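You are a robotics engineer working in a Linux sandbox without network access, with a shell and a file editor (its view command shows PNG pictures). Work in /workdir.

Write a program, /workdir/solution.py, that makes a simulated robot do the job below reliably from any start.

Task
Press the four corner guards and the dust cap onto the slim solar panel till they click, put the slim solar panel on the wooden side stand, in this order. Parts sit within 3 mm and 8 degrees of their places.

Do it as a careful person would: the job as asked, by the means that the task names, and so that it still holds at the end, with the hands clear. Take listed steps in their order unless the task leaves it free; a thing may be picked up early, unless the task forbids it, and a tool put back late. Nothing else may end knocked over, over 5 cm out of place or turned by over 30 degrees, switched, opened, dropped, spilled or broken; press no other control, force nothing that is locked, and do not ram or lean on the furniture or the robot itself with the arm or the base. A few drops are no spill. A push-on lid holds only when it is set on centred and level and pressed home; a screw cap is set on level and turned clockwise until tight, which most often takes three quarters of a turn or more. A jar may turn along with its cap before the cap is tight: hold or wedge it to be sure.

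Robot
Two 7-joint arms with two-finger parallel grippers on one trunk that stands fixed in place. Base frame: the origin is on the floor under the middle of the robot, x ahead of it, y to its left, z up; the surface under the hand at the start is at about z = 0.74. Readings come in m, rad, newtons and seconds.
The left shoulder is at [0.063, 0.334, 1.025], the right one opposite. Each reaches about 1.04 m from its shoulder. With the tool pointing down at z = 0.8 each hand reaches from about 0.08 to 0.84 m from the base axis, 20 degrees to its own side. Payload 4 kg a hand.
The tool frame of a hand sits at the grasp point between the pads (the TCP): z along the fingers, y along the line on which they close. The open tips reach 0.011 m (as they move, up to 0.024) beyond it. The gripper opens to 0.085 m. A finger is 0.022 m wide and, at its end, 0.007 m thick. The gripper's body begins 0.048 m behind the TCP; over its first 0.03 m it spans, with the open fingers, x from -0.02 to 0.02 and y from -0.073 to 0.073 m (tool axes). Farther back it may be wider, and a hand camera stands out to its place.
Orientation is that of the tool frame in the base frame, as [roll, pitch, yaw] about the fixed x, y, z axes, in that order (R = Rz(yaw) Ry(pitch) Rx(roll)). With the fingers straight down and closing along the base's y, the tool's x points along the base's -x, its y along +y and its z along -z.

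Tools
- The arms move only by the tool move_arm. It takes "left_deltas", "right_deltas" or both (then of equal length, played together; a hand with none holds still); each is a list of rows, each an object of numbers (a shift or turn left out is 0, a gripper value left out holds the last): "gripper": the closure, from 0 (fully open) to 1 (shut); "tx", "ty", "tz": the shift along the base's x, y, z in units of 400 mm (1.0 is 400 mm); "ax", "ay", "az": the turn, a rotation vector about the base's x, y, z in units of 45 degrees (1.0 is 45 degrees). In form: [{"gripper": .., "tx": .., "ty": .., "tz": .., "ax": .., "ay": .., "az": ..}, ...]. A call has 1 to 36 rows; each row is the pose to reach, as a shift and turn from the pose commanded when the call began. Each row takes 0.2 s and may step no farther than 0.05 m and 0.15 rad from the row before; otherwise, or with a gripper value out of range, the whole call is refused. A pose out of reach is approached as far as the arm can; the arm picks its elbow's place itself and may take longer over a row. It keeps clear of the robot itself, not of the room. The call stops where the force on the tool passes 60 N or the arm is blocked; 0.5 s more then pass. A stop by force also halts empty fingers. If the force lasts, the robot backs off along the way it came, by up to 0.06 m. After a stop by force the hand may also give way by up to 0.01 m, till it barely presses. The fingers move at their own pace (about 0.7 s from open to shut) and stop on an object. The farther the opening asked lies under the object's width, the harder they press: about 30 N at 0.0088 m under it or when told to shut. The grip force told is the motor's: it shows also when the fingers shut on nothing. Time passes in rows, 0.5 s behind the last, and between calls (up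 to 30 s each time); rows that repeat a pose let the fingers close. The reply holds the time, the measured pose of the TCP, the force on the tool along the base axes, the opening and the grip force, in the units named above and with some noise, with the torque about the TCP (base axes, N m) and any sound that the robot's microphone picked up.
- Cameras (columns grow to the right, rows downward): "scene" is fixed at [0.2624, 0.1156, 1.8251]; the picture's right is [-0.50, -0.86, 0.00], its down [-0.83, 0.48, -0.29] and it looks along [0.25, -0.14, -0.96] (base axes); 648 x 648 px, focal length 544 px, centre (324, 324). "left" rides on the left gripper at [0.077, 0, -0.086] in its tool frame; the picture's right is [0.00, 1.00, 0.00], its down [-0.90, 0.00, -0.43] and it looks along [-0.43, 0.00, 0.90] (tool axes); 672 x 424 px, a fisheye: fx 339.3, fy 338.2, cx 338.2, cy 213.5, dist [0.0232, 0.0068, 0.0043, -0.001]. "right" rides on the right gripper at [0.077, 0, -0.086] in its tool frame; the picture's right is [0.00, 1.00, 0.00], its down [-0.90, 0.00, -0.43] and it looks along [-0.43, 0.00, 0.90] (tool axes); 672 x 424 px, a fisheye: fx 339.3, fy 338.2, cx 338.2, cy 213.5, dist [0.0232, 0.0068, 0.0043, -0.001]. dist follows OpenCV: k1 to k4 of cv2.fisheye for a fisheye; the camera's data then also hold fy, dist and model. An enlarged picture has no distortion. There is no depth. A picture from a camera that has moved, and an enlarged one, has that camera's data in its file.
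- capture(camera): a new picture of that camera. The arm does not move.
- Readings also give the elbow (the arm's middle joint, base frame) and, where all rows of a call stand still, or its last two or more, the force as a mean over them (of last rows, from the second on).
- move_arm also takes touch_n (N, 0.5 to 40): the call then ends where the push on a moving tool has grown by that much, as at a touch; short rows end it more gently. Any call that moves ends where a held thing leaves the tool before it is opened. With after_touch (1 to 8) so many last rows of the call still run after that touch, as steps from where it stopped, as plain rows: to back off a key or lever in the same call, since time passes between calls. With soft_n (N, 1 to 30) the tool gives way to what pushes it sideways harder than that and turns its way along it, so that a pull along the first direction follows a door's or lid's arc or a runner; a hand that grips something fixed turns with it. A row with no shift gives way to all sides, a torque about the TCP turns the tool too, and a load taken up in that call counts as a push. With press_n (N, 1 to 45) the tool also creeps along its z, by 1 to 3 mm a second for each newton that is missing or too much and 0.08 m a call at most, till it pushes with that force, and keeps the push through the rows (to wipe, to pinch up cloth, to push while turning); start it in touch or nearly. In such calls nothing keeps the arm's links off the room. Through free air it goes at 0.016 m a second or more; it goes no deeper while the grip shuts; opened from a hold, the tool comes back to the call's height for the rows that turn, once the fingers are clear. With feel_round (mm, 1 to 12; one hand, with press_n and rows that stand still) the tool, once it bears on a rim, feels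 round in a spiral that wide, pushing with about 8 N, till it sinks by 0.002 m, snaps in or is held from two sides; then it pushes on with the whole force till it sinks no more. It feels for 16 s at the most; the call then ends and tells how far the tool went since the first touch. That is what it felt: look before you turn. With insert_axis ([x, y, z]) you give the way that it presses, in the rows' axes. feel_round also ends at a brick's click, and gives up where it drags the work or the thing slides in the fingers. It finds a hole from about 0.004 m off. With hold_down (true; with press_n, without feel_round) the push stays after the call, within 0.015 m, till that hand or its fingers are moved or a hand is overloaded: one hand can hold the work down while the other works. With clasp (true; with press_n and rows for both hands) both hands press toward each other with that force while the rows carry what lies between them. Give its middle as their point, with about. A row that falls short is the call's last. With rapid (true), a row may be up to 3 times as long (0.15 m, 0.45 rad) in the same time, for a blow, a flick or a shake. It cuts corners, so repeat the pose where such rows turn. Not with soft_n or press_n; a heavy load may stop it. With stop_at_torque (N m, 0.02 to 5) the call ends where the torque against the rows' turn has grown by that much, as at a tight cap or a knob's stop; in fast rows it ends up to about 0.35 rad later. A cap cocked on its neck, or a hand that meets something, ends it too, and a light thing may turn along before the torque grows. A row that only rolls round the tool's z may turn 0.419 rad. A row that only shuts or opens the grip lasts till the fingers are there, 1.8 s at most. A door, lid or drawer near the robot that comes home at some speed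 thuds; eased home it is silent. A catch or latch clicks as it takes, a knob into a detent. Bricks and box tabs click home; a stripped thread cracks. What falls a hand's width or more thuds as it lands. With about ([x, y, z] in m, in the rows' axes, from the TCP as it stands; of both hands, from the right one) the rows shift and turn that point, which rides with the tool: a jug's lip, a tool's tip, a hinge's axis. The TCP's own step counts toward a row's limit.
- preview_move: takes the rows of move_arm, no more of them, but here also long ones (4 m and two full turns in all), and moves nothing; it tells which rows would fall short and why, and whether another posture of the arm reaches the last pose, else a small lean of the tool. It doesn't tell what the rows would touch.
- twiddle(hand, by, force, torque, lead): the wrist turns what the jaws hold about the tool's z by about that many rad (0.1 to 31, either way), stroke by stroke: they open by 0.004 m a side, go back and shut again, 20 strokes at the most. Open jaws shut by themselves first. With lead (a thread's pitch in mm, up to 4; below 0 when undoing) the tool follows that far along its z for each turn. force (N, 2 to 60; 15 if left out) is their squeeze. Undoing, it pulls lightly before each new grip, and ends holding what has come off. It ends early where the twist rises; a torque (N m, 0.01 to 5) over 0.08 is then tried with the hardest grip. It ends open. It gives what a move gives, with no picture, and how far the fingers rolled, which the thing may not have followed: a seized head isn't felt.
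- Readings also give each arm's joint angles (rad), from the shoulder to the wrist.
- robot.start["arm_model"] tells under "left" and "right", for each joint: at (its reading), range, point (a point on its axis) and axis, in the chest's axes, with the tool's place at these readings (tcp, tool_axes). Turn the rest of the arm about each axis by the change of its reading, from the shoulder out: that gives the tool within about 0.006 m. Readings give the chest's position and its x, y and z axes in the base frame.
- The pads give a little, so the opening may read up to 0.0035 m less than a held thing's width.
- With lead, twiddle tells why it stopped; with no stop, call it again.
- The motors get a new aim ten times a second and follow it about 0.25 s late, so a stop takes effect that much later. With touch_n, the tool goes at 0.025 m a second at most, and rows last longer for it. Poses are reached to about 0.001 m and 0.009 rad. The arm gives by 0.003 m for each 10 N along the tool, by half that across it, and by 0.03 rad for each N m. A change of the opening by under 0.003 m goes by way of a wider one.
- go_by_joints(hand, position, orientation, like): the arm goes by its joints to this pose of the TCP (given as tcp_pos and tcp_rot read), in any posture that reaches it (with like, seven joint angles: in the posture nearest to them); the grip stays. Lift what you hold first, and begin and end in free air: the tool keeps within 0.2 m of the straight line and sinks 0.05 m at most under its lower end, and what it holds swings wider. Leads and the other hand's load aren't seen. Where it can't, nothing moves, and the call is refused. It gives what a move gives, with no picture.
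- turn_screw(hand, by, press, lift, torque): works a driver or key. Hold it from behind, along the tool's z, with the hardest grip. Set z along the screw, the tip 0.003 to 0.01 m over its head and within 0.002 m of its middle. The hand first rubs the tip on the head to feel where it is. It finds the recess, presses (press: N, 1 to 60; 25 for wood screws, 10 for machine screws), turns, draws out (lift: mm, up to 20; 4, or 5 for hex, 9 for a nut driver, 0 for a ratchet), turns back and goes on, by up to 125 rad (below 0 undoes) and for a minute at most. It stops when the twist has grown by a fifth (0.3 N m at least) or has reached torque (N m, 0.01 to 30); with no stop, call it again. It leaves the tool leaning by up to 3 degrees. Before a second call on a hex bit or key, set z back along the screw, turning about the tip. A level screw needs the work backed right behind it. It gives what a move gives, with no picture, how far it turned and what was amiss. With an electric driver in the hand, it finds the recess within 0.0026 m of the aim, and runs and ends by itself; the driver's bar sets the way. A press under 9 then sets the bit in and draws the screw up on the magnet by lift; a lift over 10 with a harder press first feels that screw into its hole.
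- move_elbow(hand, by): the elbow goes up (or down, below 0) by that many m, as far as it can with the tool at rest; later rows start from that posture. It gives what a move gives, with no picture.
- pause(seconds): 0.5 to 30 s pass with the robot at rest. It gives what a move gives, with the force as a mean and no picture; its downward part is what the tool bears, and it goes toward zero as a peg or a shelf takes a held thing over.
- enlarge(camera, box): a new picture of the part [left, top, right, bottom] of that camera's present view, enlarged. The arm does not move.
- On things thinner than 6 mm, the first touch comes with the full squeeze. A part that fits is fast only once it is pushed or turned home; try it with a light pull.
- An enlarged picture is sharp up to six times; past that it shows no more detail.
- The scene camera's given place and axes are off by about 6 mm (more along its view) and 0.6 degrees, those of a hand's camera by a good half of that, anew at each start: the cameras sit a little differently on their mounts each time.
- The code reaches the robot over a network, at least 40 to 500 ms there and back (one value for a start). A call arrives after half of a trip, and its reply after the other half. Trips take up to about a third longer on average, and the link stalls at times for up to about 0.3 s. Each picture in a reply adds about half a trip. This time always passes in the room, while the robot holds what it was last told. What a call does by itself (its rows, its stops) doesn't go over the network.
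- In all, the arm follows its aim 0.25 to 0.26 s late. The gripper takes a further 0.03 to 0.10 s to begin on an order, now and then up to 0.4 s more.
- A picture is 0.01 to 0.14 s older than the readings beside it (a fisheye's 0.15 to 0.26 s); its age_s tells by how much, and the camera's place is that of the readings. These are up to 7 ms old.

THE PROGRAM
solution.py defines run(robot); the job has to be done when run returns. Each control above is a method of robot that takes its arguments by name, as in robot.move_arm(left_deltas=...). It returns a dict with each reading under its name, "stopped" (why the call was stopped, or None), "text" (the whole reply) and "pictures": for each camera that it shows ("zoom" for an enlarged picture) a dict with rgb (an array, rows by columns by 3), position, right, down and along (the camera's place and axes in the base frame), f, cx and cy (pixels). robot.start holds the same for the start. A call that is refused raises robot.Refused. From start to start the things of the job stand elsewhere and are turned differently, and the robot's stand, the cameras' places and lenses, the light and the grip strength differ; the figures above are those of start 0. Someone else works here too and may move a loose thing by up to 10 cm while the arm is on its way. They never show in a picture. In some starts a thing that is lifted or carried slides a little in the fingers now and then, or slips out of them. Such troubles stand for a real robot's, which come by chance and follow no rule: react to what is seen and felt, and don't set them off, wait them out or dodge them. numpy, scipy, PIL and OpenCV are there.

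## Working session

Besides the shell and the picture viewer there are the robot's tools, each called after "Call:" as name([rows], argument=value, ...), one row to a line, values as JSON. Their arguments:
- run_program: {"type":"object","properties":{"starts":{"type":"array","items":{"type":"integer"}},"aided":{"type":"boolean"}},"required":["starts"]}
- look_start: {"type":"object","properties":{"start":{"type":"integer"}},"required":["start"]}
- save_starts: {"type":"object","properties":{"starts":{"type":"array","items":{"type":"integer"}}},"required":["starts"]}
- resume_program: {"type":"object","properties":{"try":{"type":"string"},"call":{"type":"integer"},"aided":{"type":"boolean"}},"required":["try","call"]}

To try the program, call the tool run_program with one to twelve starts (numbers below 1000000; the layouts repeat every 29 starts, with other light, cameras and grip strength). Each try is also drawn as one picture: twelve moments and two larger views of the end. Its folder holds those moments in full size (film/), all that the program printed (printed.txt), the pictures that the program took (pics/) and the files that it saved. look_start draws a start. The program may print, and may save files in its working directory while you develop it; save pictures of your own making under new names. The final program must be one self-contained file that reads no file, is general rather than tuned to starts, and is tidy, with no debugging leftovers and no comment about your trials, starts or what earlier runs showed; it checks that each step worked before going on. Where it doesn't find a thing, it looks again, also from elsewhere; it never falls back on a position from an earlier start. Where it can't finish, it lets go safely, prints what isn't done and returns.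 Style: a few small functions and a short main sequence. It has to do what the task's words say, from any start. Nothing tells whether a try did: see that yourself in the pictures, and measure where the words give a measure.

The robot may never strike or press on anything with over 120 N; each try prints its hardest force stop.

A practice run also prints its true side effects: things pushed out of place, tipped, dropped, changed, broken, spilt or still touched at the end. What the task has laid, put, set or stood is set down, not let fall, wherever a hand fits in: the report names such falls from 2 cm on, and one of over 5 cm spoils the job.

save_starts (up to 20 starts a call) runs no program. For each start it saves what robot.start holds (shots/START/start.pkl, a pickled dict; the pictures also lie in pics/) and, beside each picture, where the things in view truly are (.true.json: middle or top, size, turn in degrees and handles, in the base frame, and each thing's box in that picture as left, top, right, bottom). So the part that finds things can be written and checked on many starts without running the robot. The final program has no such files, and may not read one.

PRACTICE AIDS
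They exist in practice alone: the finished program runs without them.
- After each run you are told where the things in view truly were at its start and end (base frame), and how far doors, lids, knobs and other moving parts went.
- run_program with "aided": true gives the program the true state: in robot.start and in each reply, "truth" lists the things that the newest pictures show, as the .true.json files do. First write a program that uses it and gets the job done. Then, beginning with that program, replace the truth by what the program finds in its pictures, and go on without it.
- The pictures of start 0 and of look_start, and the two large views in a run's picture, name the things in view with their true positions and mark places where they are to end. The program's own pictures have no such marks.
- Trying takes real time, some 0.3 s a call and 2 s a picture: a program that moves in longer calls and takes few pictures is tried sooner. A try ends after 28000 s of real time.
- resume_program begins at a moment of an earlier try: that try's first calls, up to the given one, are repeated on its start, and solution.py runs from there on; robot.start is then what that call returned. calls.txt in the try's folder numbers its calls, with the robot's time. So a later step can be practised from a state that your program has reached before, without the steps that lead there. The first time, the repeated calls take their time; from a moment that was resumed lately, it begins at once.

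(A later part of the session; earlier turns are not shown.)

Call:
run_program(starts=[69,70,71,72,73,74,75,78,79,80,81,82])

```text
start 69: the program ran to its end; ended at 361 s after 255 calls; force stops 0; side effects: none; picture: runs/029_start69/film.png
truly, at the start (base frame, m): corner guard middle [0.423, 0.297, 0.754], turned 62.0 degrees; corner guard middle [0.36, 0.081, 0.754], turned 160.0 degrees; corner guard middle [0.555, 0.332, 0.754], turned -73.0 degrees; corner guard middle [0.677, 0.236, 0.754], turned -87.0 degrees; dust cap middle [0.42, 0.06, 0.748], turned 80.0 degrees; slim solar panel middle [0.606, 0.046, 0.757], turned 120.0 degrees; wooden side stand top [0.518, -0.247, 0.764], turned -90.0 degrees; leaflet middle [0.83, 0.082, 0.873], turned -90.0 degrees; spring plunger middle [0.518, -0.497, 0.773], turned -90.0 degrees; spring plunger middle [0.568, -0.497, 0.773], turned -90.0 degrees; black plug middle [0.654, 0.644, 0.746], turned -90.0 degrees; spring plunger middle [0.468, -0.497, 0.773], turned -90.0 degrees; spring plunger middle [0.618, -0.497, 0.773], turned -90.0 degrees; plunger holder middle [0.518, -0.497, 0.748], turned -90.0 degrees; spring plunger middle [0.418, -0.497, 0.773], turned -90.0 degrees
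truly, at the end (base frame, m): corner guard middle [0.502, -0.119, 0.784], turned 90.0 degrees; corner guard middle [0.503, -0.377, 0.784], turned -180.0 degrees; corner guard middle [0.537, -0.119, 0.784], turned 0.0 degrees; corner guard middle [0.538, -0.377, 0.784], turned -90.0 degrees; dust cap middle [0.52, -0.16, 0.791], turned 83.0 degrees; slim solar panel middle [0.52, -0.248, 0.777], turned 90.0 degrees; wooden side stand top [0.518, -0.247, 0.764], turned -90.0 degrees; spring plunger middle [0.418, -0.497, 0.773], turned -90.0 degrees; spring plunger middle [0.468, -0.497, 0.773], turned -90.0 degrees; spring plunger middle [0.518, -0.497, 0.773], turned -90.0 degrees; spring plunger middle [0.568, -0.497, 0.773], turned -90.0 degrees; plunger holder middle [0.518, -0.497, 0.748], turned -90.0 degrees; spring plunger middle [0.618, -0.497, 0.773], turned -90.0 degrees; union nut middle [0.403, -0.646, 0.747], turned 90.0 degrees; union nut middle [0.411, -0.713, 0.747], turned 90.0 degrees
97s #50 pic14 Looking again: the fingers missed the corner guard.
356s #252 pic39 Done: all five parts have clicked in, and the panel lies on the stand.

start 70: the program ran to its end; ended at 540 s after 326 calls; force stops 0; side effects: none; picture: runs/029_start70/film.png
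truly, at the start (base frame, m): corner guard middle [0.652, 0.055, 0.754], turned 74.0 degrees; corner guard middle [0.69, 0.24, 0.754], turned -91.0 degrees; corner guard middle [0.37, -0.247, 0.754], turned -146.0 degrees; corner guard middle [0.339, -0.15, 0.754], turned -174.0 degrees; dust cap middle [0.408, -0.081, 0.748], turned 44.0 degrees; slim solar panel middle [0.479, 0.184, 0.753], turned -131.0 degrees; wooden side stand top [0.518, -0.347, 0.764], turned -90.0 degrees; leaflet middle [0.854, -0.095, 0.873], turned -91.0 degrees
truly, at the end (base frame, m): corner guard middle [0.502, -0.217, 0.784], turned 90.0 degrees; corner guard middle [0.538, -0.217, 0.784], turned 0.0 degrees; corner guard middle [0.501, -0.475, 0.784], turned 180.0 degrees; corner guard middle [0.536, -0.475, 0.784], turned -90.0 degrees; dust cap middle [0.519, -0.434, 0.791], turned 45.0 degrees; slim solar panel middle [0.519, -0.346, 0.777], turned -90.0 degrees; wooden side stand top [0.518, -0.347, 0.764], turned -90.0 degrees; spring plunger middle [0.418, -0.597, 0.773], turned -90.0 degrees; spring plunger middle [0.468, -0.597, 0.773], turned -90.0 degrees; spring plunger middle [0.518, -0.597, 0.773], turned -90.0 degrees; spring plunger middle [0.568, -0.597, 0.773], turned -90.0 degrees; plunger holder middle [0.518, -0.597, 0.748], turned -90.0 degrees; spring plunger middle [0.618, -0.597, 0.773], turned -90.0 degrees; black plug middle [0.654, 0.544, 0.746], turned -90.0 degrees; union nut middle [0.403, -0.746, 0.747], turned 90.0 degrees
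185s #118 pic20 Looking again: the right arm stopped short: stopped in row 11 (right hand): the held thing left the tool; the commanded pose is now the measured one.
263s #146 pic28 Looking again: the left arm stopped short: stopped in row 20 (left hand): the held thing left the tool; the commanded pose is now the measured one.
535s #323 pic51 Done: all five parts have clicked in, and the panel lies on the stand.

start 71: the program ran to its end; ended at 473 s after 285 calls; force stops 0; side effects: none; picture: runs/029_start71/film.png
truly, at the start (base frame, m): corner guard middle [0.788, 0.294, 0.754], turned -176.0 degrees; corner guard middle [0.64, 0.213, 0.754], turned 168.0 degrees; corner guard middle [0.742, 0.033, 0.754], turned -121.0 degrees; corner guard middle [0.483, -0.196, 0.754], turned -70.0 degrees; dust cap middle [0.467, 0.025, 0.748], turned 64.0 degrees; slim solar panel middle [0.464, 0.211, 0.753], turned 78.0 degrees; wooden side stand top [0.618, -0.347, 0.764], turned -90.0 degrees
truly, at the end (base frame, m): corner guard middle [0.601, -0.476, 0.784], turned -180.0 degrees; corner guard middle [0.601, -0.219, 0.784], turned 90.0 degrees; corner guard middle [0.636, -0.219, 0.784], turned 0.0 degrees; corner guard middle [0.636, -0.476, 0.784], turned -90.0 degrees; dust cap middle [0.618, -0.26, 0.791], turned 64.0 degrees; slim solar panel middle [0.618, -0.348, 0.777], turned 90.0 degrees; wooden side stand top [0.618, -0.347, 0.764], turned -90.0 degrees; spring plunger middle [0.518, -0.597, 0.773], turned -90.0 degrees; spring plunger middle [0.568, -0.597, 0.773], turned -90.0 degrees; spring plunger middle [0.618, -0.597, 0.773], turned -90.0 degrees; plunger holder middle [0.618, -0.597, 0.748], turned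 -90.0 degrees; spring plunger middle [0.668, -0.597, 0.773], turned -90.0 degrees
254s #144 pic22 Looking again: the fingers missed the corner guard.
468s #282 pic41 Done: all five parts have clicked in, and the panel lies on the stand.

start 72: the program ran to its end; ended at 313 s after 233 calls; force stops 0; side effects: none; picture: runs/029_start72/film.png
truly, at the start (base frame, m): corner guard middle [0.465, 0.241, 0.754], turned 105.0 degrees; corner guard middle [0.683, 0.278, 0.754], turned -172.0 degrees; corner guard middle [0.592, 0.265, 0.754], turned -95.0 degrees; corner guard middle [0.474, 0.016, 0.754], turned -130.0 degrees; dust cap middle [0.459, -0.092, 0.748], turned 85.0 degrees; slim solar panel middle [0.656, 0.01, 0.757], turned 116.0 degrees; wooden side stand top [0.568, -0.297, 0.764], turned -90.0 degrees
truly, at the end (base frame, m): corner guard middle [0.549, -0.427, 0.784], turned -179.0 degrees; corner guard middle [0.584, -0.169, 0.784], turned 1.0 degrees; corner guard middle [0.548, -0.169, 0.784], turned 91.0 degrees; corner guard middle [0.584, -0.427, 0.784], turned -90.0 degrees; dust cap middle [0.566, -0.21, 0.791], turned 88.0 degrees; slim solar panel middle [0.566, -0.298, 0.777], turned 90.0 degrees; wooden side stand top [0.568, -0.297, 0.764], turned -90.0 degrees; spring plunger middle [0.468, -0.547, 0.773], turned -90.0 degrees; spring plunger middle [0.518, -0.547, 0.773], turned -90.0 degrees; spring plunger middle [0.568, -0.547, 0.773], turned -90.0 degrees; plunger holder middle [0.568, -0.547, 0.748], turned -90.0 degrees; spring plunger middle [0.618, -0.547, 0.773], turned -90.0 degrees; spring plunger middle [0.668, -0.547, 0.773], turned -90.0 degrees; union nut middle [0.453,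 -0.696, 0.747], turned 90.0 degrees
308s #230 pic32 Done: all five parts have clicked in, and the panel lies on the stand.

start 73: the program ran to its end; ended at 419 s after 275 calls; force stops 0; side effects: none; picture: runs/029_start73/film.png
truly, at the start (base frame, m): corner guard middle [0.74, 0.244, 0.754], turned 1.0 degrees; corner guard middle [0.539, 0.242, 0.754], turned -118.0 degrees; corner guard middle [0.432, 0.076, 0.754], turned 174.0 degrees; corner guard middle [0.54, -0.057, 0.754], turned 118.0 degrees; dust cap middle [0.549, 0.15, 0.748], turned -24.0 degrees; slim solar panel middle [0.658, 0.048, 0.777], turned -90.0 degrees; wooden side stand top [0.618, -0.297, 0.764], turned -90.0 degrees
truly, at the end (base frame, m): corner guard middle [0.601, -0.169, 0.784], turned 90.0 degrees; corner guard middle [0.636, -0.169, 0.784], turned 0.0 degrees; corner guard middle [0.602, -0.427, 0.784], turned 180.0 degrees; corner guard middle [0.637, -0.427, 0.784], turned -90.0 degrees; dust cap middle [0.619, -0.386, 0.791], turned -20.0 degrees; slim solar panel middle [0.619, -0.298, 0.777], turned -90.0 degrees; wooden side stand top [0.618, -0.297, 0.764], turned -90.0 degrees; spring plunger middle [0.518, -0.547, 0.773], turned -90.0 degrees; spring plunger middle [0.568, -0.547, 0.773], turned -90.0 degrees; spring plunger middle [0.618, -0.547, 0.773], turned -90.0 degrees; plunger holder middle [0.618, -0.547, 0.748], turned -90.0 degrees; spring plunger middle [0.668, -0.547, 0.773], turned -90.0 degrees; union nut middle [0.503, -0.696, 0.747], turned 90.0 degrees; spring plunger middle [0.718, -0.547, 0.773], turned -90.0 degrees
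181s #120 pic21 Looking again: the right arm stopped short: stopped in row 9 (right hand): the held thing left the tool; the commanded pose is now the measured one.
414s #272 pic41 Done: all five parts have clicked in, and the panel lies on the stand.

start 74: the program ran to its end; ended at 555 s after 297 calls; force stops 0; side effects: none; picture: runs/029_start74/film.png
truly, at the start (base frame, m): corner guard middle [0.722, 0.184, 0.754], turned -38.0 degrees; corner guard middle [0.462, -0.057, 0.754], turned -94.0 degrees; corner guard middle [0.823, 0.211, 0.754], turned -141.0 degrees; corner guard middle [0.687, 0.289, 0.754], turned 151.0 degrees; dust cap middle [0.458, -0.115, 0.748], turned -76.0 degrees; slim solar panel middle [0.515, 0.298, 0.753], turned 73.0 degrees; wooden side stand top [0.568, -0.297, 0.764], turned -90.0 degrees; leaflet middle [0.776, -0.115, 0.873], turned -91.0 degrees; black plug middle [0.704, 0.594, 0.746], turned -90.0 degrees
truly, at the end (base frame, m): corner guard middle [0.587, -0.166, 0.784], turned 0.0 degrees; corner guard middle [0.551, -0.424, 0.784], turned -180.0 degrees; corner guard middle [0.551, -0.166, 0.784], turned 90.0 degrees; corner guard middle [0.586, -0.424, 0.784], turned -90.0 degrees; dust cap middle [0.569, -0.207, 0.791], turned -164.0 degrees; slim solar panel middle [0.569, -0.295, 0.777], turned 90.0 degrees; wooden side stand top [0.568, -0.297, 0.764], turned -90.0 degrees; spring plunger middle [0.468, -0.547, 0.773], turned -90.0 degrees; spring plunger middle [0.518, -0.547, 0.773], turned -90.0 degrees; spring plunger middle [0.568, -0.547, 0.773], turned -90.0 degrees; plunger holder middle [0.568, -0.547, 0.748], turned -90.0 degrees; spring plunger middle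 [0.618, -0.547, 0.773], turned -90.0 degrees; spring plunger middle [0.668, -0.547, 0.773], turned -90.0 degrees; union nut middle [0.453, -0.696, 0.747], turned 90.0 degrees
130s #54 pic14 Looking again: the fingers missed the corner guard.
548s #294 pic41 Done: all five parts have clicked in, and the panel lies on the stand.

start 75: the program ran to its end; ended at 402 s after 257 calls; force stops 0; side effects: none; picture: runs/029_start75/film.png
truly, at the start (base frame, m): corner guard middle [0.493, 0.11, 0.754], turned -11.0 degrees; corner guard middle [0.579, 0.271, 0.754], turned 90.0 degrees; corner guard middle [0.796, 0.16, 0.754], turned -3.0 degrees; corner guard middle [0.398, -0.116, 0.754], turned -18.0 degrees; dust cap middle [0.407, 0.146, 0.748], turned 17.0 degrees; slim solar panel middle [0.584, 0.006, 0.757], turned -16.0 degrees; wooden side stand top [0.568, -0.297, 0.764], turned -90.0 degrees; leaflet middle [0.879, -0.111, 0.873], turned -98.0 degrees
truly, at the end (base frame, m): corner guard middle [0.55, -0.169, 0.784], turned 90.0 degrees; corner guard middle [0.585, -0.168, 0.784], turned 0.0 degrees; corner guard middle [0.586, -0.426, 0.784], turned -89.0 degrees; corner guard middle [0.55, -0.426, 0.784], turned -180.0 degrees; dust cap middle [0.568, -0.385, 0.791], turned 18.0 degrees; slim solar panel middle [0.568, -0.297, 0.777], turned -90.0 degrees; wooden side stand top [0.568, -0.297, 0.764], turned -90.0 degrees; spring plunger middle [0.468, -0.547, 0.773], turned -90.0 degrees; spring plunger middle [0.518, -0.547, 0.773], turned -90.0 degrees; spring plunger middle [0.568, -0.547, 0.773], turned -90.0 degrees; plunger holder middle [0.568, -0.547, 0.748], turned -90.0 degrees; spring plunger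 middle [0.618, -0.547, 0.773], turned -90.0 degrees; spring plunger middle [0.668, -0.547, 0.773], turned -90.0 degrees; union nut middle [0.453, -0.696, 0.747], turned 90.0 degrees
396s #254 pic33 Done: all five parts have clicked in, and the panel lies on the stand.

start 78: the program ran to its end; ended at 398 s after 260 calls; force stops 0; side effects: none; picture: runs/029_start78/film.png
truly, at the start (base frame, m): corner guard middle [0.498, -0.004, 0.754], turned 12.0 degrees; corner guard middle [0.691, 0.196, 0.754], turned 91.0 degrees; corner guard middle [0.51, -0.063, 0.754], turned -162.0 degrees; corner guard middle [0.477, 0.091, 0.754], turned -33.0 degrees; dust cap middle [0.844, 0.048, 0.748], turned 110.0 degrees; slim solar panel middle [0.658, -0.052, 0.777], turned -90.0 degrees; wooden side stand top [0.618, -0.397, 0.764], turned -90.0 degrees; leaflet middle [0.831, -0.232, 0.873], turned -96.0 degrees
truly, at the end (base frame, m): corner guard middle [0.637, -0.527, 0.784], turned -89.0 degrees; corner guard middle [0.634, -0.27, 0.784], turned 0.0 degrees; corner guard middle [0.601, -0.528, 0.784], turned 180.0 degrees; corner guard middle [0.599, -0.27, 0.784], turned 90.0 degrees; dust cap middle [0.618, -0.487, 0.791], turned 52.0 degrees; slim solar panel middle [0.618, -0.399, 0.777], turned -90.0 degrees; wooden side stand top [0.618, -0.397, 0.764], turned -90.0 degrees; spring plunger middle [0.518, -0.647, 0.773], turned -90.0 degrees; spring plunger middle [0.568, -0.647, 0.773], turned -90.0 degrees; spring plunger middle [0.618, -0.647, 0.773], turned -90.0 degrees; plunger holder middle [0.618, -0.647, 0.748], turned -90.0 degrees; spring plunger middle [0.668, -0.647, 0.773], turned -90.0 degrees
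117s #67 pic15 Looking again: the fingers missed the corner guard.
393s #257 pic38 Done: all five parts have clicked in, and the panel lies on the stand.

start 79: the program ran to its end; ended at 271 s after 105 calls; force stops 0; side effects: none; picture: runs/029_start79/film.png
truly, at the start (base frame, m): corner guard middle [0.511, 0.206, 0.754], turned 142.0 degrees; corner guard middle [0.566, 0.327, 0.754], turned -96.0 degrees; corner guard middle [0.817, 0.291, 0.754], turned -110.0 degrees; corner guard middle [0.421, -0.08, 0.754], turned -128.0 degrees; dust cap middle [0.436, 0.159, 0.748], turned -69.0 degrees; slim solar panel middle [0.563, 0.071, 0.757], turned 175.0 degrees; wooden side stand top [0.568, -0.247, 0.764], turned -90.0 degrees; leaflet middle [0.836, 0.01, 0.873], turned -92.0 degrees; spring plunger middle [0.518, -0.497, 0.773], turned -90.0 degrees; spring plunger middle [0.568, -0.497, 0.773], turned -90.0 degrees; spring plunger middle [0.468, -0.497, 0.773], turned -90.0 degrees; spring plunger middle [0.618, -0.497, 0.773], turned -90.0 degrees
truly, at the end (base frame, m): corner guard middle [0.511, 0.206, 0.754], turned 142.0 degrees; corner guard middle [0.566, 0.327, 0.754], turned -96.0 degrees; corner guard middle [0.817, 0.291, 0.754], turned -110.0 degrees; corner guard middle [0.421, -0.08, 0.754], turned -128.0 degrees; dust cap middle [0.436, 0.159, 0.748], turned -69.0 degrees; slim solar panel middle [0.612, 0.098, 0.777], turned -89.0 degrees; wooden side stand top [0.568, -0.247, 0.764], turned -90.0 degrees; leaflet middle [0.836, 0.01, 0.873], turned -92.0 degrees; spring plunger middle [0.468, -0.497, 0.773], turned -90.0 degrees; spring plunger middle [0.518, -0.497, 0.773], turned -90.0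 degrees; spring plunger middle [0.568, -0.497, 0.773], turned -90.0 degrees; plunger holder middle [0.568, -0.497, 0.748], turned -90.0 degrees; spring plunger middle [0.618, -0.497, 0.773], turned -90.0 degrees; union nut middle [0.453, -0.646, 0.747], turned 90.0 degrees; spring plunger middle [0.668, -0.497, 0.773], turned -90.0 degrees; union nut middle [0.461, -0.713, 0.747], turned 90.0 degrees
94s #42 pic12 Looking again: the left arm stopped short: None.
151s #63 pic20 Looking again: the left arm stopped short: None.
211s #84 pic28 Looking again: the left arm stopped short: None.
271s #105 pic36 Looking again: the left arm stopped short: None.
aborted

start 80: the program ran to its end; ended at 295 s after 217 calls; force stops 0; side effects: none; picture: runs/029_start80/film.png
truly, at the start (base frame, m): corner guard middle [0.628, 0.063, 0.754], turned 70.0 degrees; corner guard middle [0.669, 0.284, 0.754], turned 37.0 degrees; corner guard middle [0.44, 0.392, 0.754], turned -135.0 degrees; corner guard middle [0.367, 0.237, 0.754], turned 70.0 degrees; dust cap middle [0.426, 0.297, 0.748], turned 168.0 degrees; slim solar panel middle [0.353, 0.039, 0.753], turned -120.0 degrees; wooden side stand top [0.468, -0.197, 0.764], turned -90.0 degrees; black plug middle [0.604, 0.694, 0.746], turned -90.0 degrees
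truly, at the end (base frame, m): corner guard middle [0.488, -0.324, 0.784], turned -91.0 degrees; corner guard middle [0.488, -0.066, 0.784], turned 0.0 degrees; corner guard middle [0.452, -0.066, 0.784], turned 90.0 degrees; corner guard middle [0.452, -0.324, 0.784], turned 180.0 degrees; dust cap middle [0.47, -0.283, 0.791], turned 79.0 degrees; slim solar panel middle [0.47, -0.195, 0.777], turned -90.0 degrees; wooden side stand top [0.468, -0.197, 0.764], turned -90.0 degrees; spring plunger middle [0.418, -0.447, 0.773], turned -90.0 degrees; spring plunger middle [0.468, -0.447, 0.773], turned -90.0 degrees; spring plunger middle [0.368, -0.447, 0.773], turned -90.0 degrees; spring plunger middle [0.518, -0.447, 0.773], turned -90.0 degrees; plunger holder middle [0.468, -0.447, 0.748], turned -90.0 degrees; spring plunger middle [0.568, -0.447, 0.773], turned -90.0 degrees; union nut middle [0.353, -0.596, 0.747], turned 90.0 degrees; union nut middle [0.361, -0.663, 0.747], turned 90.0 degrees; vacuum bar middle [0.488, -0.722, 0.773], turned -90.0 degrees
288s #214 pic32 Done: all five parts have clicked in, and the panel lies on the stand.

start 81: the program ran to its end; ended at 291 s after 226 calls; force stops 0; side effects: none; picture: runs/029_start81/film.png
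truly, at the start (base frame, m): corner guard middle [0.394, 0.206, 0.754], turned 56.0 degrees; corner guard middle [0.713, 0.143, 0.754], turned 45.0 degrees; corner guard middle [0.647, 0.207, 0.754], turned 59.0 degrees; corner guard middle [0.442, -0.14, 0.754], turned 147.0 degrees; dust cap middle [0.427, -0.193, 0.748], turned 11.0 degrees; slim solar panel middle [0.558, -0.052, 0.777], turned -90.0 degrees; wooden side stand top [0.518, -0.397, 0.764], turned -90.0 degrees
truly, at the end (base frame, m): corner guard middle [0.502, -0.267, 0.784], turned 90.0 degrees; corner guard middle [0.537, -0.525, 0.784], turned -90.0 degrees; corner guard middle [0.537, -0.267, 0.784], turned 0.0 degrees; corner guard middle [0.502, -0.525, 0.784], turned -180.0 degrees; dust cap middle [0.519, -0.484, 0.791], turned 11.0 degrees; slim solar panel middle [0.519, -0.396, 0.777], turned -90.0 degrees; wooden side stand top [0.518, -0.397, 0.764], turned -90.0 degrees; spring plunger middle [0.418, -0.647, 0.773], turned -90.0 degrees; spring plunger middle [0.468, -0.647, 0.773], turned -90.0 degrees; spring plunger middle [0.518, -0.647, 0.773], turned -90.0 degrees; spring plunger middle [0.568, -0.647, 0.773], turned -90.0 degrees; plunger holder middle [0.518, -0.647, 0.748], turned -90.0 degrees; black plug middle [0.654, 0.494, 0.746], turned -90.0 degrees; spring plunger middle [0.618, -0.647, 0.773], turned -90.0 degrees
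287s #223 pic31 Done: all five parts have clicked in, and the panel lies on the stand.

start 82: the program ran to its end; ended at 325 s after 216 calls; force stops 0; side effects: none; picture: runs/029_start82/film.png
truly, at the start (base frame, m): corner guard middle [0.486, 0.124, 0.754], turned 131.0 degrees; corner guard middle [0.465, 0.211, 0.754], turned -149.0 degrees; corner guard middle [0.467, -0.048, 0.754], turned -118.0 degrees; corner guard middle [0.429, 0.143, 0.754], turned -136.0 degrees; dust cap middle [0.735, 0.157, 0.748], turned -75.0 degrees; slim solar panel middle [0.608, 0.048, 0.777], turned -90.0 degrees; wooden side stand top [0.568, -0.297, 0.764], turned -90.0 degrees
truly, at the end (base frame, m): corner guard middle [0.59, -0.08, 0.784], turned 180.0 degrees; corner guard middle [0.591, 0.178, 0.784], turned 90.0 degrees; corner guard middle [0.625, -0.08, 0.784], turned -90.0 degrees; corner guard middle [0.627, 0.178, 0.784], turned 0.0 degrees; dust cap middle [0.45, 0.0, 0.748], turned 67.0 degrees; slim solar panel middle [0.608, 0.049, 0.777], turned -90.0 degrees; wooden side stand top [0.568, -0.297, 0.764], turned -90.0 degrees; spring plunger middle [0.468, -0.547, 0.773], turned -90.0 degrees; spring plunger middle [0.518, -0.547, 0.773], turned -90.0 degrees; spring plunger middle [0.568, -0.547, 0.773], turned -90.0 degrees; plunger holder middle [0.568, -0.547, 0.748], turned -90.0 degrees; spring plunger middle [0.618, -0.547, 0.773], turned -90.0 degrees; leaflet middle [0.805, -0.109, 0.873], turned -100.0 degrees; spring plunger middle [0.668, -0.547, 0.773], turned -90.0 degrees; union nut middle [0.453, -0.696, 0.747], turned 90.0 degrees
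211s #160 pic24 Looking again: the fingers missed the dust cap.
306s #201 pic32 Looking again: the left arm stopped short: None.
320s #210 pic32 Looking again: the left arm stopped short: None.
322s #213 pic32 Looking again: the left arm stopped short: None.
325s #216 pic32 Looking again: the left arm stopped short: None.
aborted
```

```bash
cd /workdir && f(){ grep -v fit_panel runs/$1/trace.txt | grep -v ' pattern' | awk -v a=$2 -v b=$3 '($1+0>=a && $1+0<=b)' | cut -c1-420; echo; }; f 029_start79 60 100; f 029_start79 140 152;  f 029_start82 255 326
```

```text
60s #26    mv r 4 [611.2 100.7 832.8] [179.9   0.1  91. ] F [0.4, 0.4, -0.1] w 0.0683 0.1 q   
64s #27    mv r 14 [582.2  93.  941.5] [-178.1   -2.2    0.9] F [0.3, 0.0, -1.1] w 0.0852 0.0 q [0.7, 1.0, -0.0, 0.7, 0.0, 1.5, -0.7]  
64s #28   look 6 f 318
66s #29    mv r 3 [582.4  93.  957. ] [-178.1   -2.2    0.9] F [0.5, -0.7, -0.1] w 0.0852 0.1 q   
66s #30   look 7 f 492
66s #30 find_panel [615.1  97.3 774.6][  0.1  -0.6 -89. ]
70s #31    mv r 14 [617.1  32.8 899.9] [-179.8    0.2  -89. ] F [1.3, -0.4, -0.7] w 0.0852 0.1 q [0.6, 1.0, 0.2, 0.7, -0.2, 1.4, -2.0]  
70s #32   look 8 f 590
70s #32 find_panel [610.8  95.6 775.2][ -0.1  -0.6 -89. ]
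74s #33    mv r 14 [582.9  96.6 909.4] [179.8   0.1   0.9] F [0.2, 0.4, -0.4] w 0.0852 0.1 q [0.7, 1.0, -0.0, 0.6, 0.0, 1.5, -0.7]  
74s #34   look 9 f 425
74s #34 find_panel [614.5  97.  774.7][  0.1  -0.5 -89. ]
79s #35    mv r 15 [599.2 150.4 904.6] [173.   -5.1  91.3] F [-0.9, 0.2, -1.0] w 0.0852 0.0 q [0.7, 1.1, -0.3, 0.6, 0.3, 1.3, 0.8]  
79s #36   look 10 f 567
79s #36 find_panel [614.4 100.6 774.7][  0.6   0.3 -89. ]
79s #36 correction [ 0.8  3.2 -4.1][-0.3 -0.5  0.1] [612.2  98.  780. ][  0.    0.  -89.3]
84s #37    mv r 19 [ 419.6 -450.1 1079.5] [179.9  -0.1  26.6] F [-0.5, 0.4, -0.9] w 0.0852 0.0 q [-0.3, 0.2, 0.1, 1.6, -0.0, 1.4, 0.8]  
87s #38    mv l 12 [610.5 163.3 900.2] [-180.    -0.1   90.8] F [-0.7, 0.3, -0.2] w 0.0856 0.0 q [3.0, -0.9, 2.3, 1.2, 0.6, 1.3, -2.3]  
87s #39   look 11 f 592
87s #39 find_panel [609.8  96.5 778.4][ -0.1  -0.2 -88.9]
91s #40    mv l 14 [578.9  97.1 910.4] [180.    0.1   0.7] F [-0.5, -0.3, 0.5] w 0.0856 0.2 q [3.0, -1.0, 2.0, 1.3, 0.9, 1.4, -1.0]  
91s #41   look 12 f 425
91s #41 find_panel [611.1 100.9 777.3][ -0.4  -0.2 -88.9]
94s #42    mv l 14 [593.7  72.1 906.6] [179.7   0.2 -37.2] F [-0.5, 0.4, -0.2] w 0.0856 0.0 q [3.1, -1.2, 1.6, 1.2, 1.3, 1.7, -0.4]  ['left hand out of reach, approached as far as the arm can: row 6 (row 6: joint 1 at its end (1 is at the shoulder); short by 0.006 m and 0.122 rad)']
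95s #43    mv l 2 [593.8  72.1 907. ] [179.8   0.2 -37.1] F [0.2, 1.4, -0.7] w 0.0856 0.1 q   
96s #44    mv r 2 [ 419.7 -450.  1079.4] [179.9  -0.1  26.6] F [-0.8, -0.4, -0.7] w 0.0852 0.0 q   

141s #58    mv r 16 [ 420.3 -449.3 1080.2] [-179.9    0.1  -55. ] F [-0.2, -0.1, 0.6] w 0.0851 0.1 q [-0.1, 0.2, 0.2, 1.6, -0.0, 1.4, -0.6]  
144s #59    mv l 13 [637.  162.6 899.8] [-179.8   -0.4   90.9] F [-0.2, 0.7, -0.2] w 0.0853 0.0 q [3.1, -0.9, 2.4, 1.1, 0.6, 1.3, -2.2]  
144s #60   look 19 f 572
144s #60 find_panel [610.   96.4 778.1][ -0.2  -0.2 -88.9]
148s #61    mv l 14 [580.6  75.8 909.5] [-179.7   -0.2    0.9] F [-0.1, 0.0, 0.0] w 0.0853 0.0 q [3.1, -1.0, 1.9, 1.2, 1.0, 1.5, -1.0]  
148s #62   look 20 f 425
148s #62 find_panel [611.1 100.7 777.7][ -0.3  -0.2 -88.9]
151s #63    mv l 14 [583.4  66.5 907.9] [-179.9   -0.4  -21.2] F [-0.2, 0.3, 0.5] w 0.0853 0.0 q [3.1, -1.2, 1.7, 1.2, 1.1, 1.6, -0.7]  ['left hand out of reach, approached as far as the arm can: row 4 (row 4: joint 1 at its end (1 is at the shoulder); short by 0.005 m and 0.14 rad)']
152s #64    mv l 2 [583.3  66.3 907.9] [-179.9   -0.4  -21.2] F [-0.2, 0.6, 0.1] w 0.0853 0.0 q   

255s #175    mv r 3 [583.5  19.  958. ] [-180.     0.     0.1] F [0.2, 0.2, -0.8] w 0.0853 0.1 q   
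255s #176   look 30 f 486
255s #176 find_panel [608.4  49.6 780.9][ -1.2  -0.2 -90.2]
260s #177    mv r 15 [ 419.6 -450.5 1080.9] [-180.    0.  -53.] F [-0.9, -0.6, -0.4] w 0.0853 0.1 q [-0.1, 0.2, 0.3, 1.6, -0.0, 1.4, -0.6]  
266s #178    mv l 31 [795.6 205.5 849.1] [-168.4    0.3 -104.5] F [0.3, 1.1, 1.0] w 0.0405 0.1 q [0.1, 1.1, -0.4, 0.7, 0.4, 1.2, 1.5]  
266s #179   look 31 f 954
266s #179 find_upright dust cap [828.7 158.1 740. ][0. 0. 0.] 0.133 tilt 0 low 740.0
270s #180    mv l 13 [813.8 183.5 834.4] [-179.8  -48.2  -60.1] F [-0.2, -0.1, 0.1] w 0.0305 0.2 q [-0.4, 1.2, -0.8, 1.0, -0.1, 0.7, 1.3]  
271s #181    mv l 3 [813.8 183.1 781.2] [-179.7  -48.3  -60.2] F [0.0, 0.1, -0.2] w 0.0305 0.0 q   
272s #182    mv l 5 [821.9 168.4 766.1] [-179.7  -48.2  -60.2] F [0.1, 0.4, 0.3] w 0.0305 0.1 q   
274s #183    mv l 2 [822.4 169.  766.4] [-179.8  -48.2  -60.2] F [0.7, -0.2, 1.8] w 0.0188 38.8 q   
275s #184    mv l 5 [822.2 168.8 836.3] [-179.8  -48.1  -60.2] F [-0.7, -0.1, 0.3] w 0.0188 39.3 q   
275s #184 picked left dust cap [828.7 158.1 740. ][0. 0. 0.] grasp [-6.4 11.1 26. ][180.  -48.1 -60. ]
278s #185    mv l 6 [601.2 205.6 836.7] [-179.8  -48.2  -60.2] F [-0.1, -0.7, 0.5] w 0.0188 38.6 q [-0.8, 1.1, -1.0, 1.9, -0.1, 0.2, 1.4]  
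283s #186    mv l 22 [439.2  -7.3 835.9] [179.8 -48.   30.1] F [-0.1, -0.4, -0.3] w 0.0188 39.1 q [1.0, 0.9, -0.3, 1.7, -2.0, -1.2, 0.6]  
285s #187    mv l 3 [438.   -6.5 780.7] [-180.   -48.1   30. ] F [0.6, -0.4, -0.6] w 0.0188 38.4 q   
286s #188    mv l 1 [439.2  -5.5 780.7] [179.9 -48.1  30. ] F [-0.2, 0.0, 0.0] w 0.0188 38.8 q   
286s #189    mv l 1 [439.6  -6.2 780.2] [179.9 -48.1  30.1] F [0.2, 0.2, -0.4] w 0.0188 39.0 q   
288s #190    mv l 7 [439.4  -7.2 766.7] [179.9 -48.1  30. ] F [-0.2, 0.3, 1.6] w 0.0188 38.2 q [1.0, 1.0, -0.3, 1.7, -1.9, -1.2, 0.4] stopped in row 7 (left hand): the force on the tool changed by as much as was asked; the commanded pose now lies on the row's line, as far along as the tool got ["stopped in row 7 (left hand): the force on the tool changed by as much as was asked; the commanded pose now lies on the row
290s #191    mv l 2 [439.4  -7.1 766.7] [179.9 -48.1  30. ] F [-0.2, 0.3, -0.1] w 0.0284 0.1 q   
291s #192    mv l 5 [439.4  -7.  833.5] [179.9 -48.1  30. ] F [0.1, -1.4, 0.1] w 0.0284 0.0 q   
291s #192 set_aside left [439.4  -7.  833.5][179.9 -48.1  30. ]
294s #193    mv l 12 [413.3 -22.3 854.5] [-179.9    0.1    5.1] F [0.6, 0.2, -0.2] w 0.0403 0.0 q [0.3, 0.8, -0.9, 1.6, -2.5, -1.1, 1.7]  
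294s #194   look 32 f 1086
294s #194 find_upright dust cap [451.2  -0.4 740. ][0. 0. 0.] 0.133 tilt 0 low 740.0
298s #195    mv l 14 [450.6  -0.5 833. ] [179.9   0.1 -90.2] F [-0.6, 0.4, -0.4] w 0.0302 0.0 q [0.1, 1.4, -1.7, 1.5, -1.7, -1.7, 3.1]  
300s #196    mv l 3 [451.3  -1.  789.2] [179.9   0.2 -90.2] F [0.6, -0.3, 0.3] w 0.0302 0.2 q   
300s #197    mv l 1 [450.8   0.1 789.7] [179.9   0.2 -90.2] F [-0.5, -0.3, -0.1] w 0.0302 0.2 q   
302s #198    mv l 5 [450.3   0.  767.5] [179.9   0.2 -90.1] F [-0.1, 0.4, 0.7] w 0.0302 0.0 q   
303s #199    mv l 2 [450.7  -0.4 768.4] [180.    0.2 -90.2] F [1.3, -0.4, 1.3] w 0.019 39.0 q   
305s #200    mv l 5 [450.5  -1.3 838.3] [179.9   0.1 -90.2] F [-0.4, 0.7, -0.1] w 0.019 39.0 q   
305s #200 picked left dust cap [451.2  -0.4 740. ][0. 0. 0.] grasp [-0. -0. 28.][180.   0. -90.]
306s #201    mv l 6 [456.5  -0.7 839.4] [-179.9    0.1  -89.8] F [-0.5, -0.2, -0.1] w 0.019 39.0 q [0.1, 1.6, -2.0, 1.5, -1.5, -2.0, 3.1]  ['left hand out of reach, approached as far as the arm can: row 1 (row 1: joint 7 at its end (1 is at the shoulder); short by 0.03 m and 0.0 rad)']
309s #202    mv l 10 [449.6   0.5 837.5] [179.9   0.  -30.3] F [0.1, -0.8, -0.1] w 0.019 38.8 q [0.1, 1.4, -1.7, 1.5, -1.8, -1.7, 2.0]  
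310s #203    mv l 3 [450.4   0.1 780.7] [179.9   0.  -30.4] F [0.6, -0.1, -1.1] w 0.019 38.6 q   
311s #204    mv l 1 [450.3   0.2 782.1] [179.9   0.  -30.4] F [-0.4, 0.7, -0.3] w 0.019 38.6 q   
313s #205    mv l 7 [449.9   0.1 768.4] [179.9   0.  -30.4] F [0.5, -0.2, -0.5] w 0.019 38.5 q [0.1, 1.5, -1.6, 1.6, -1.6, -1.6, 2.0] stopped in row 7 (left hand): the force on the tool changed by as much as was asked; the commanded pose now lies on the row's line, as far along as the tool got ["stopped in row 7 (left hand): the force on the tool changed by as much as was asked; the commanded pose now lies on the row
314s #206    mv l 2 [449.9   0.1 768.5] [179.9  -0.1 -29.9] F [0.5, 0.3, -0.4] w 0.0286 0.0 q   
315s #207    mv l 5 [450.3   0.1 833.8] [179.9   0.  -29.9] F [-1.4, 0.4, -0.9] w 0.0286 0.1 q   
315s #207 set_aside left [450.3   0.1 833.8][179.9   0.  -29.9]
316s #208    mv l 2 [450.4   0.1 833.8] [179.9   0.  -29.9] F [-0.4, 0.3, -1.1] w 0.0387 0.0 q   
317s #209    mv r 2 [ 419.8 -450.1 1080.8] [-180.     0.   -52.9] F [0.5, 0.1, -0.5] w 0.0853 0.1 q   
320s #210    mv l 21 [477.4 100.4 946.8] [-180.    -0.2  -83.9] F [-0.1, -0.6, -0.1] w 0.0852 0.0 q [-0.1, 1.4, -2.1, 1.5, -1.8, -2.0, 3.1]  ['left hand out of reach, approached as far as the arm can: row 7 (row 7: joint 6, 7 at its end (1 is at the shoulder); short by 0.005 m and 0.035 rad)']
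320s #211    mv l 2 [477.8 100.5 946.4] [-179.9    0.1  -83.7] F [-0.2, -0.2, 0.5] w 0.0852 0.1 q   
321s #212    mv r 2 [ 419.8 -450.2 1080.8] [-180.     0.   -52.9] F [-1.0, 0.6, -0.2] w 0.0853 0.1 q   
322s #213    mv l 15 [477.  101.5 947.3] [-179.9    0.1  -83.7] F [-0.3, 0.8, 0.2] w 0.0852 0.1 q [-0.1, 1.4, -2.1, 1.5, -1.8, -2.1, 3.1]  ['left hand out of reach, approached as far as the arm can: row 1 (row 1: joint 6, 7 at its end (1 is at the shoulder); short by 0.018 m and 0.122 rad)']
323s #214    mv l 2 [477.1 101.4 947.3] [-179.9    0.1  -83.7] F [0.5, -0.3, 0.6] w 0.0852 0.1 q   
324s #215    mv r 2 [ 419.8 -450.1 1080.8] [-180.     0.   -52.9] F [-0.3, 0.1, -0.7] w 0.0853 0.0 q   
325s #216    mv l 15 [475.7 101.4 948.5] [-179.6   -0.3  -84.2] F [-0.4, 0.8, 0.2] w 0.0852 0.0 q [-0.1, 1.4, -2.1, 1.5, -1.8, -2.0, 3.1]  ['left hand out of reach, approached as far as the arm can: row 1 (row 1: joint 6, 7 at its end (1 is at the shoulder); short by 0.016 m and 0.122 rad)']
```

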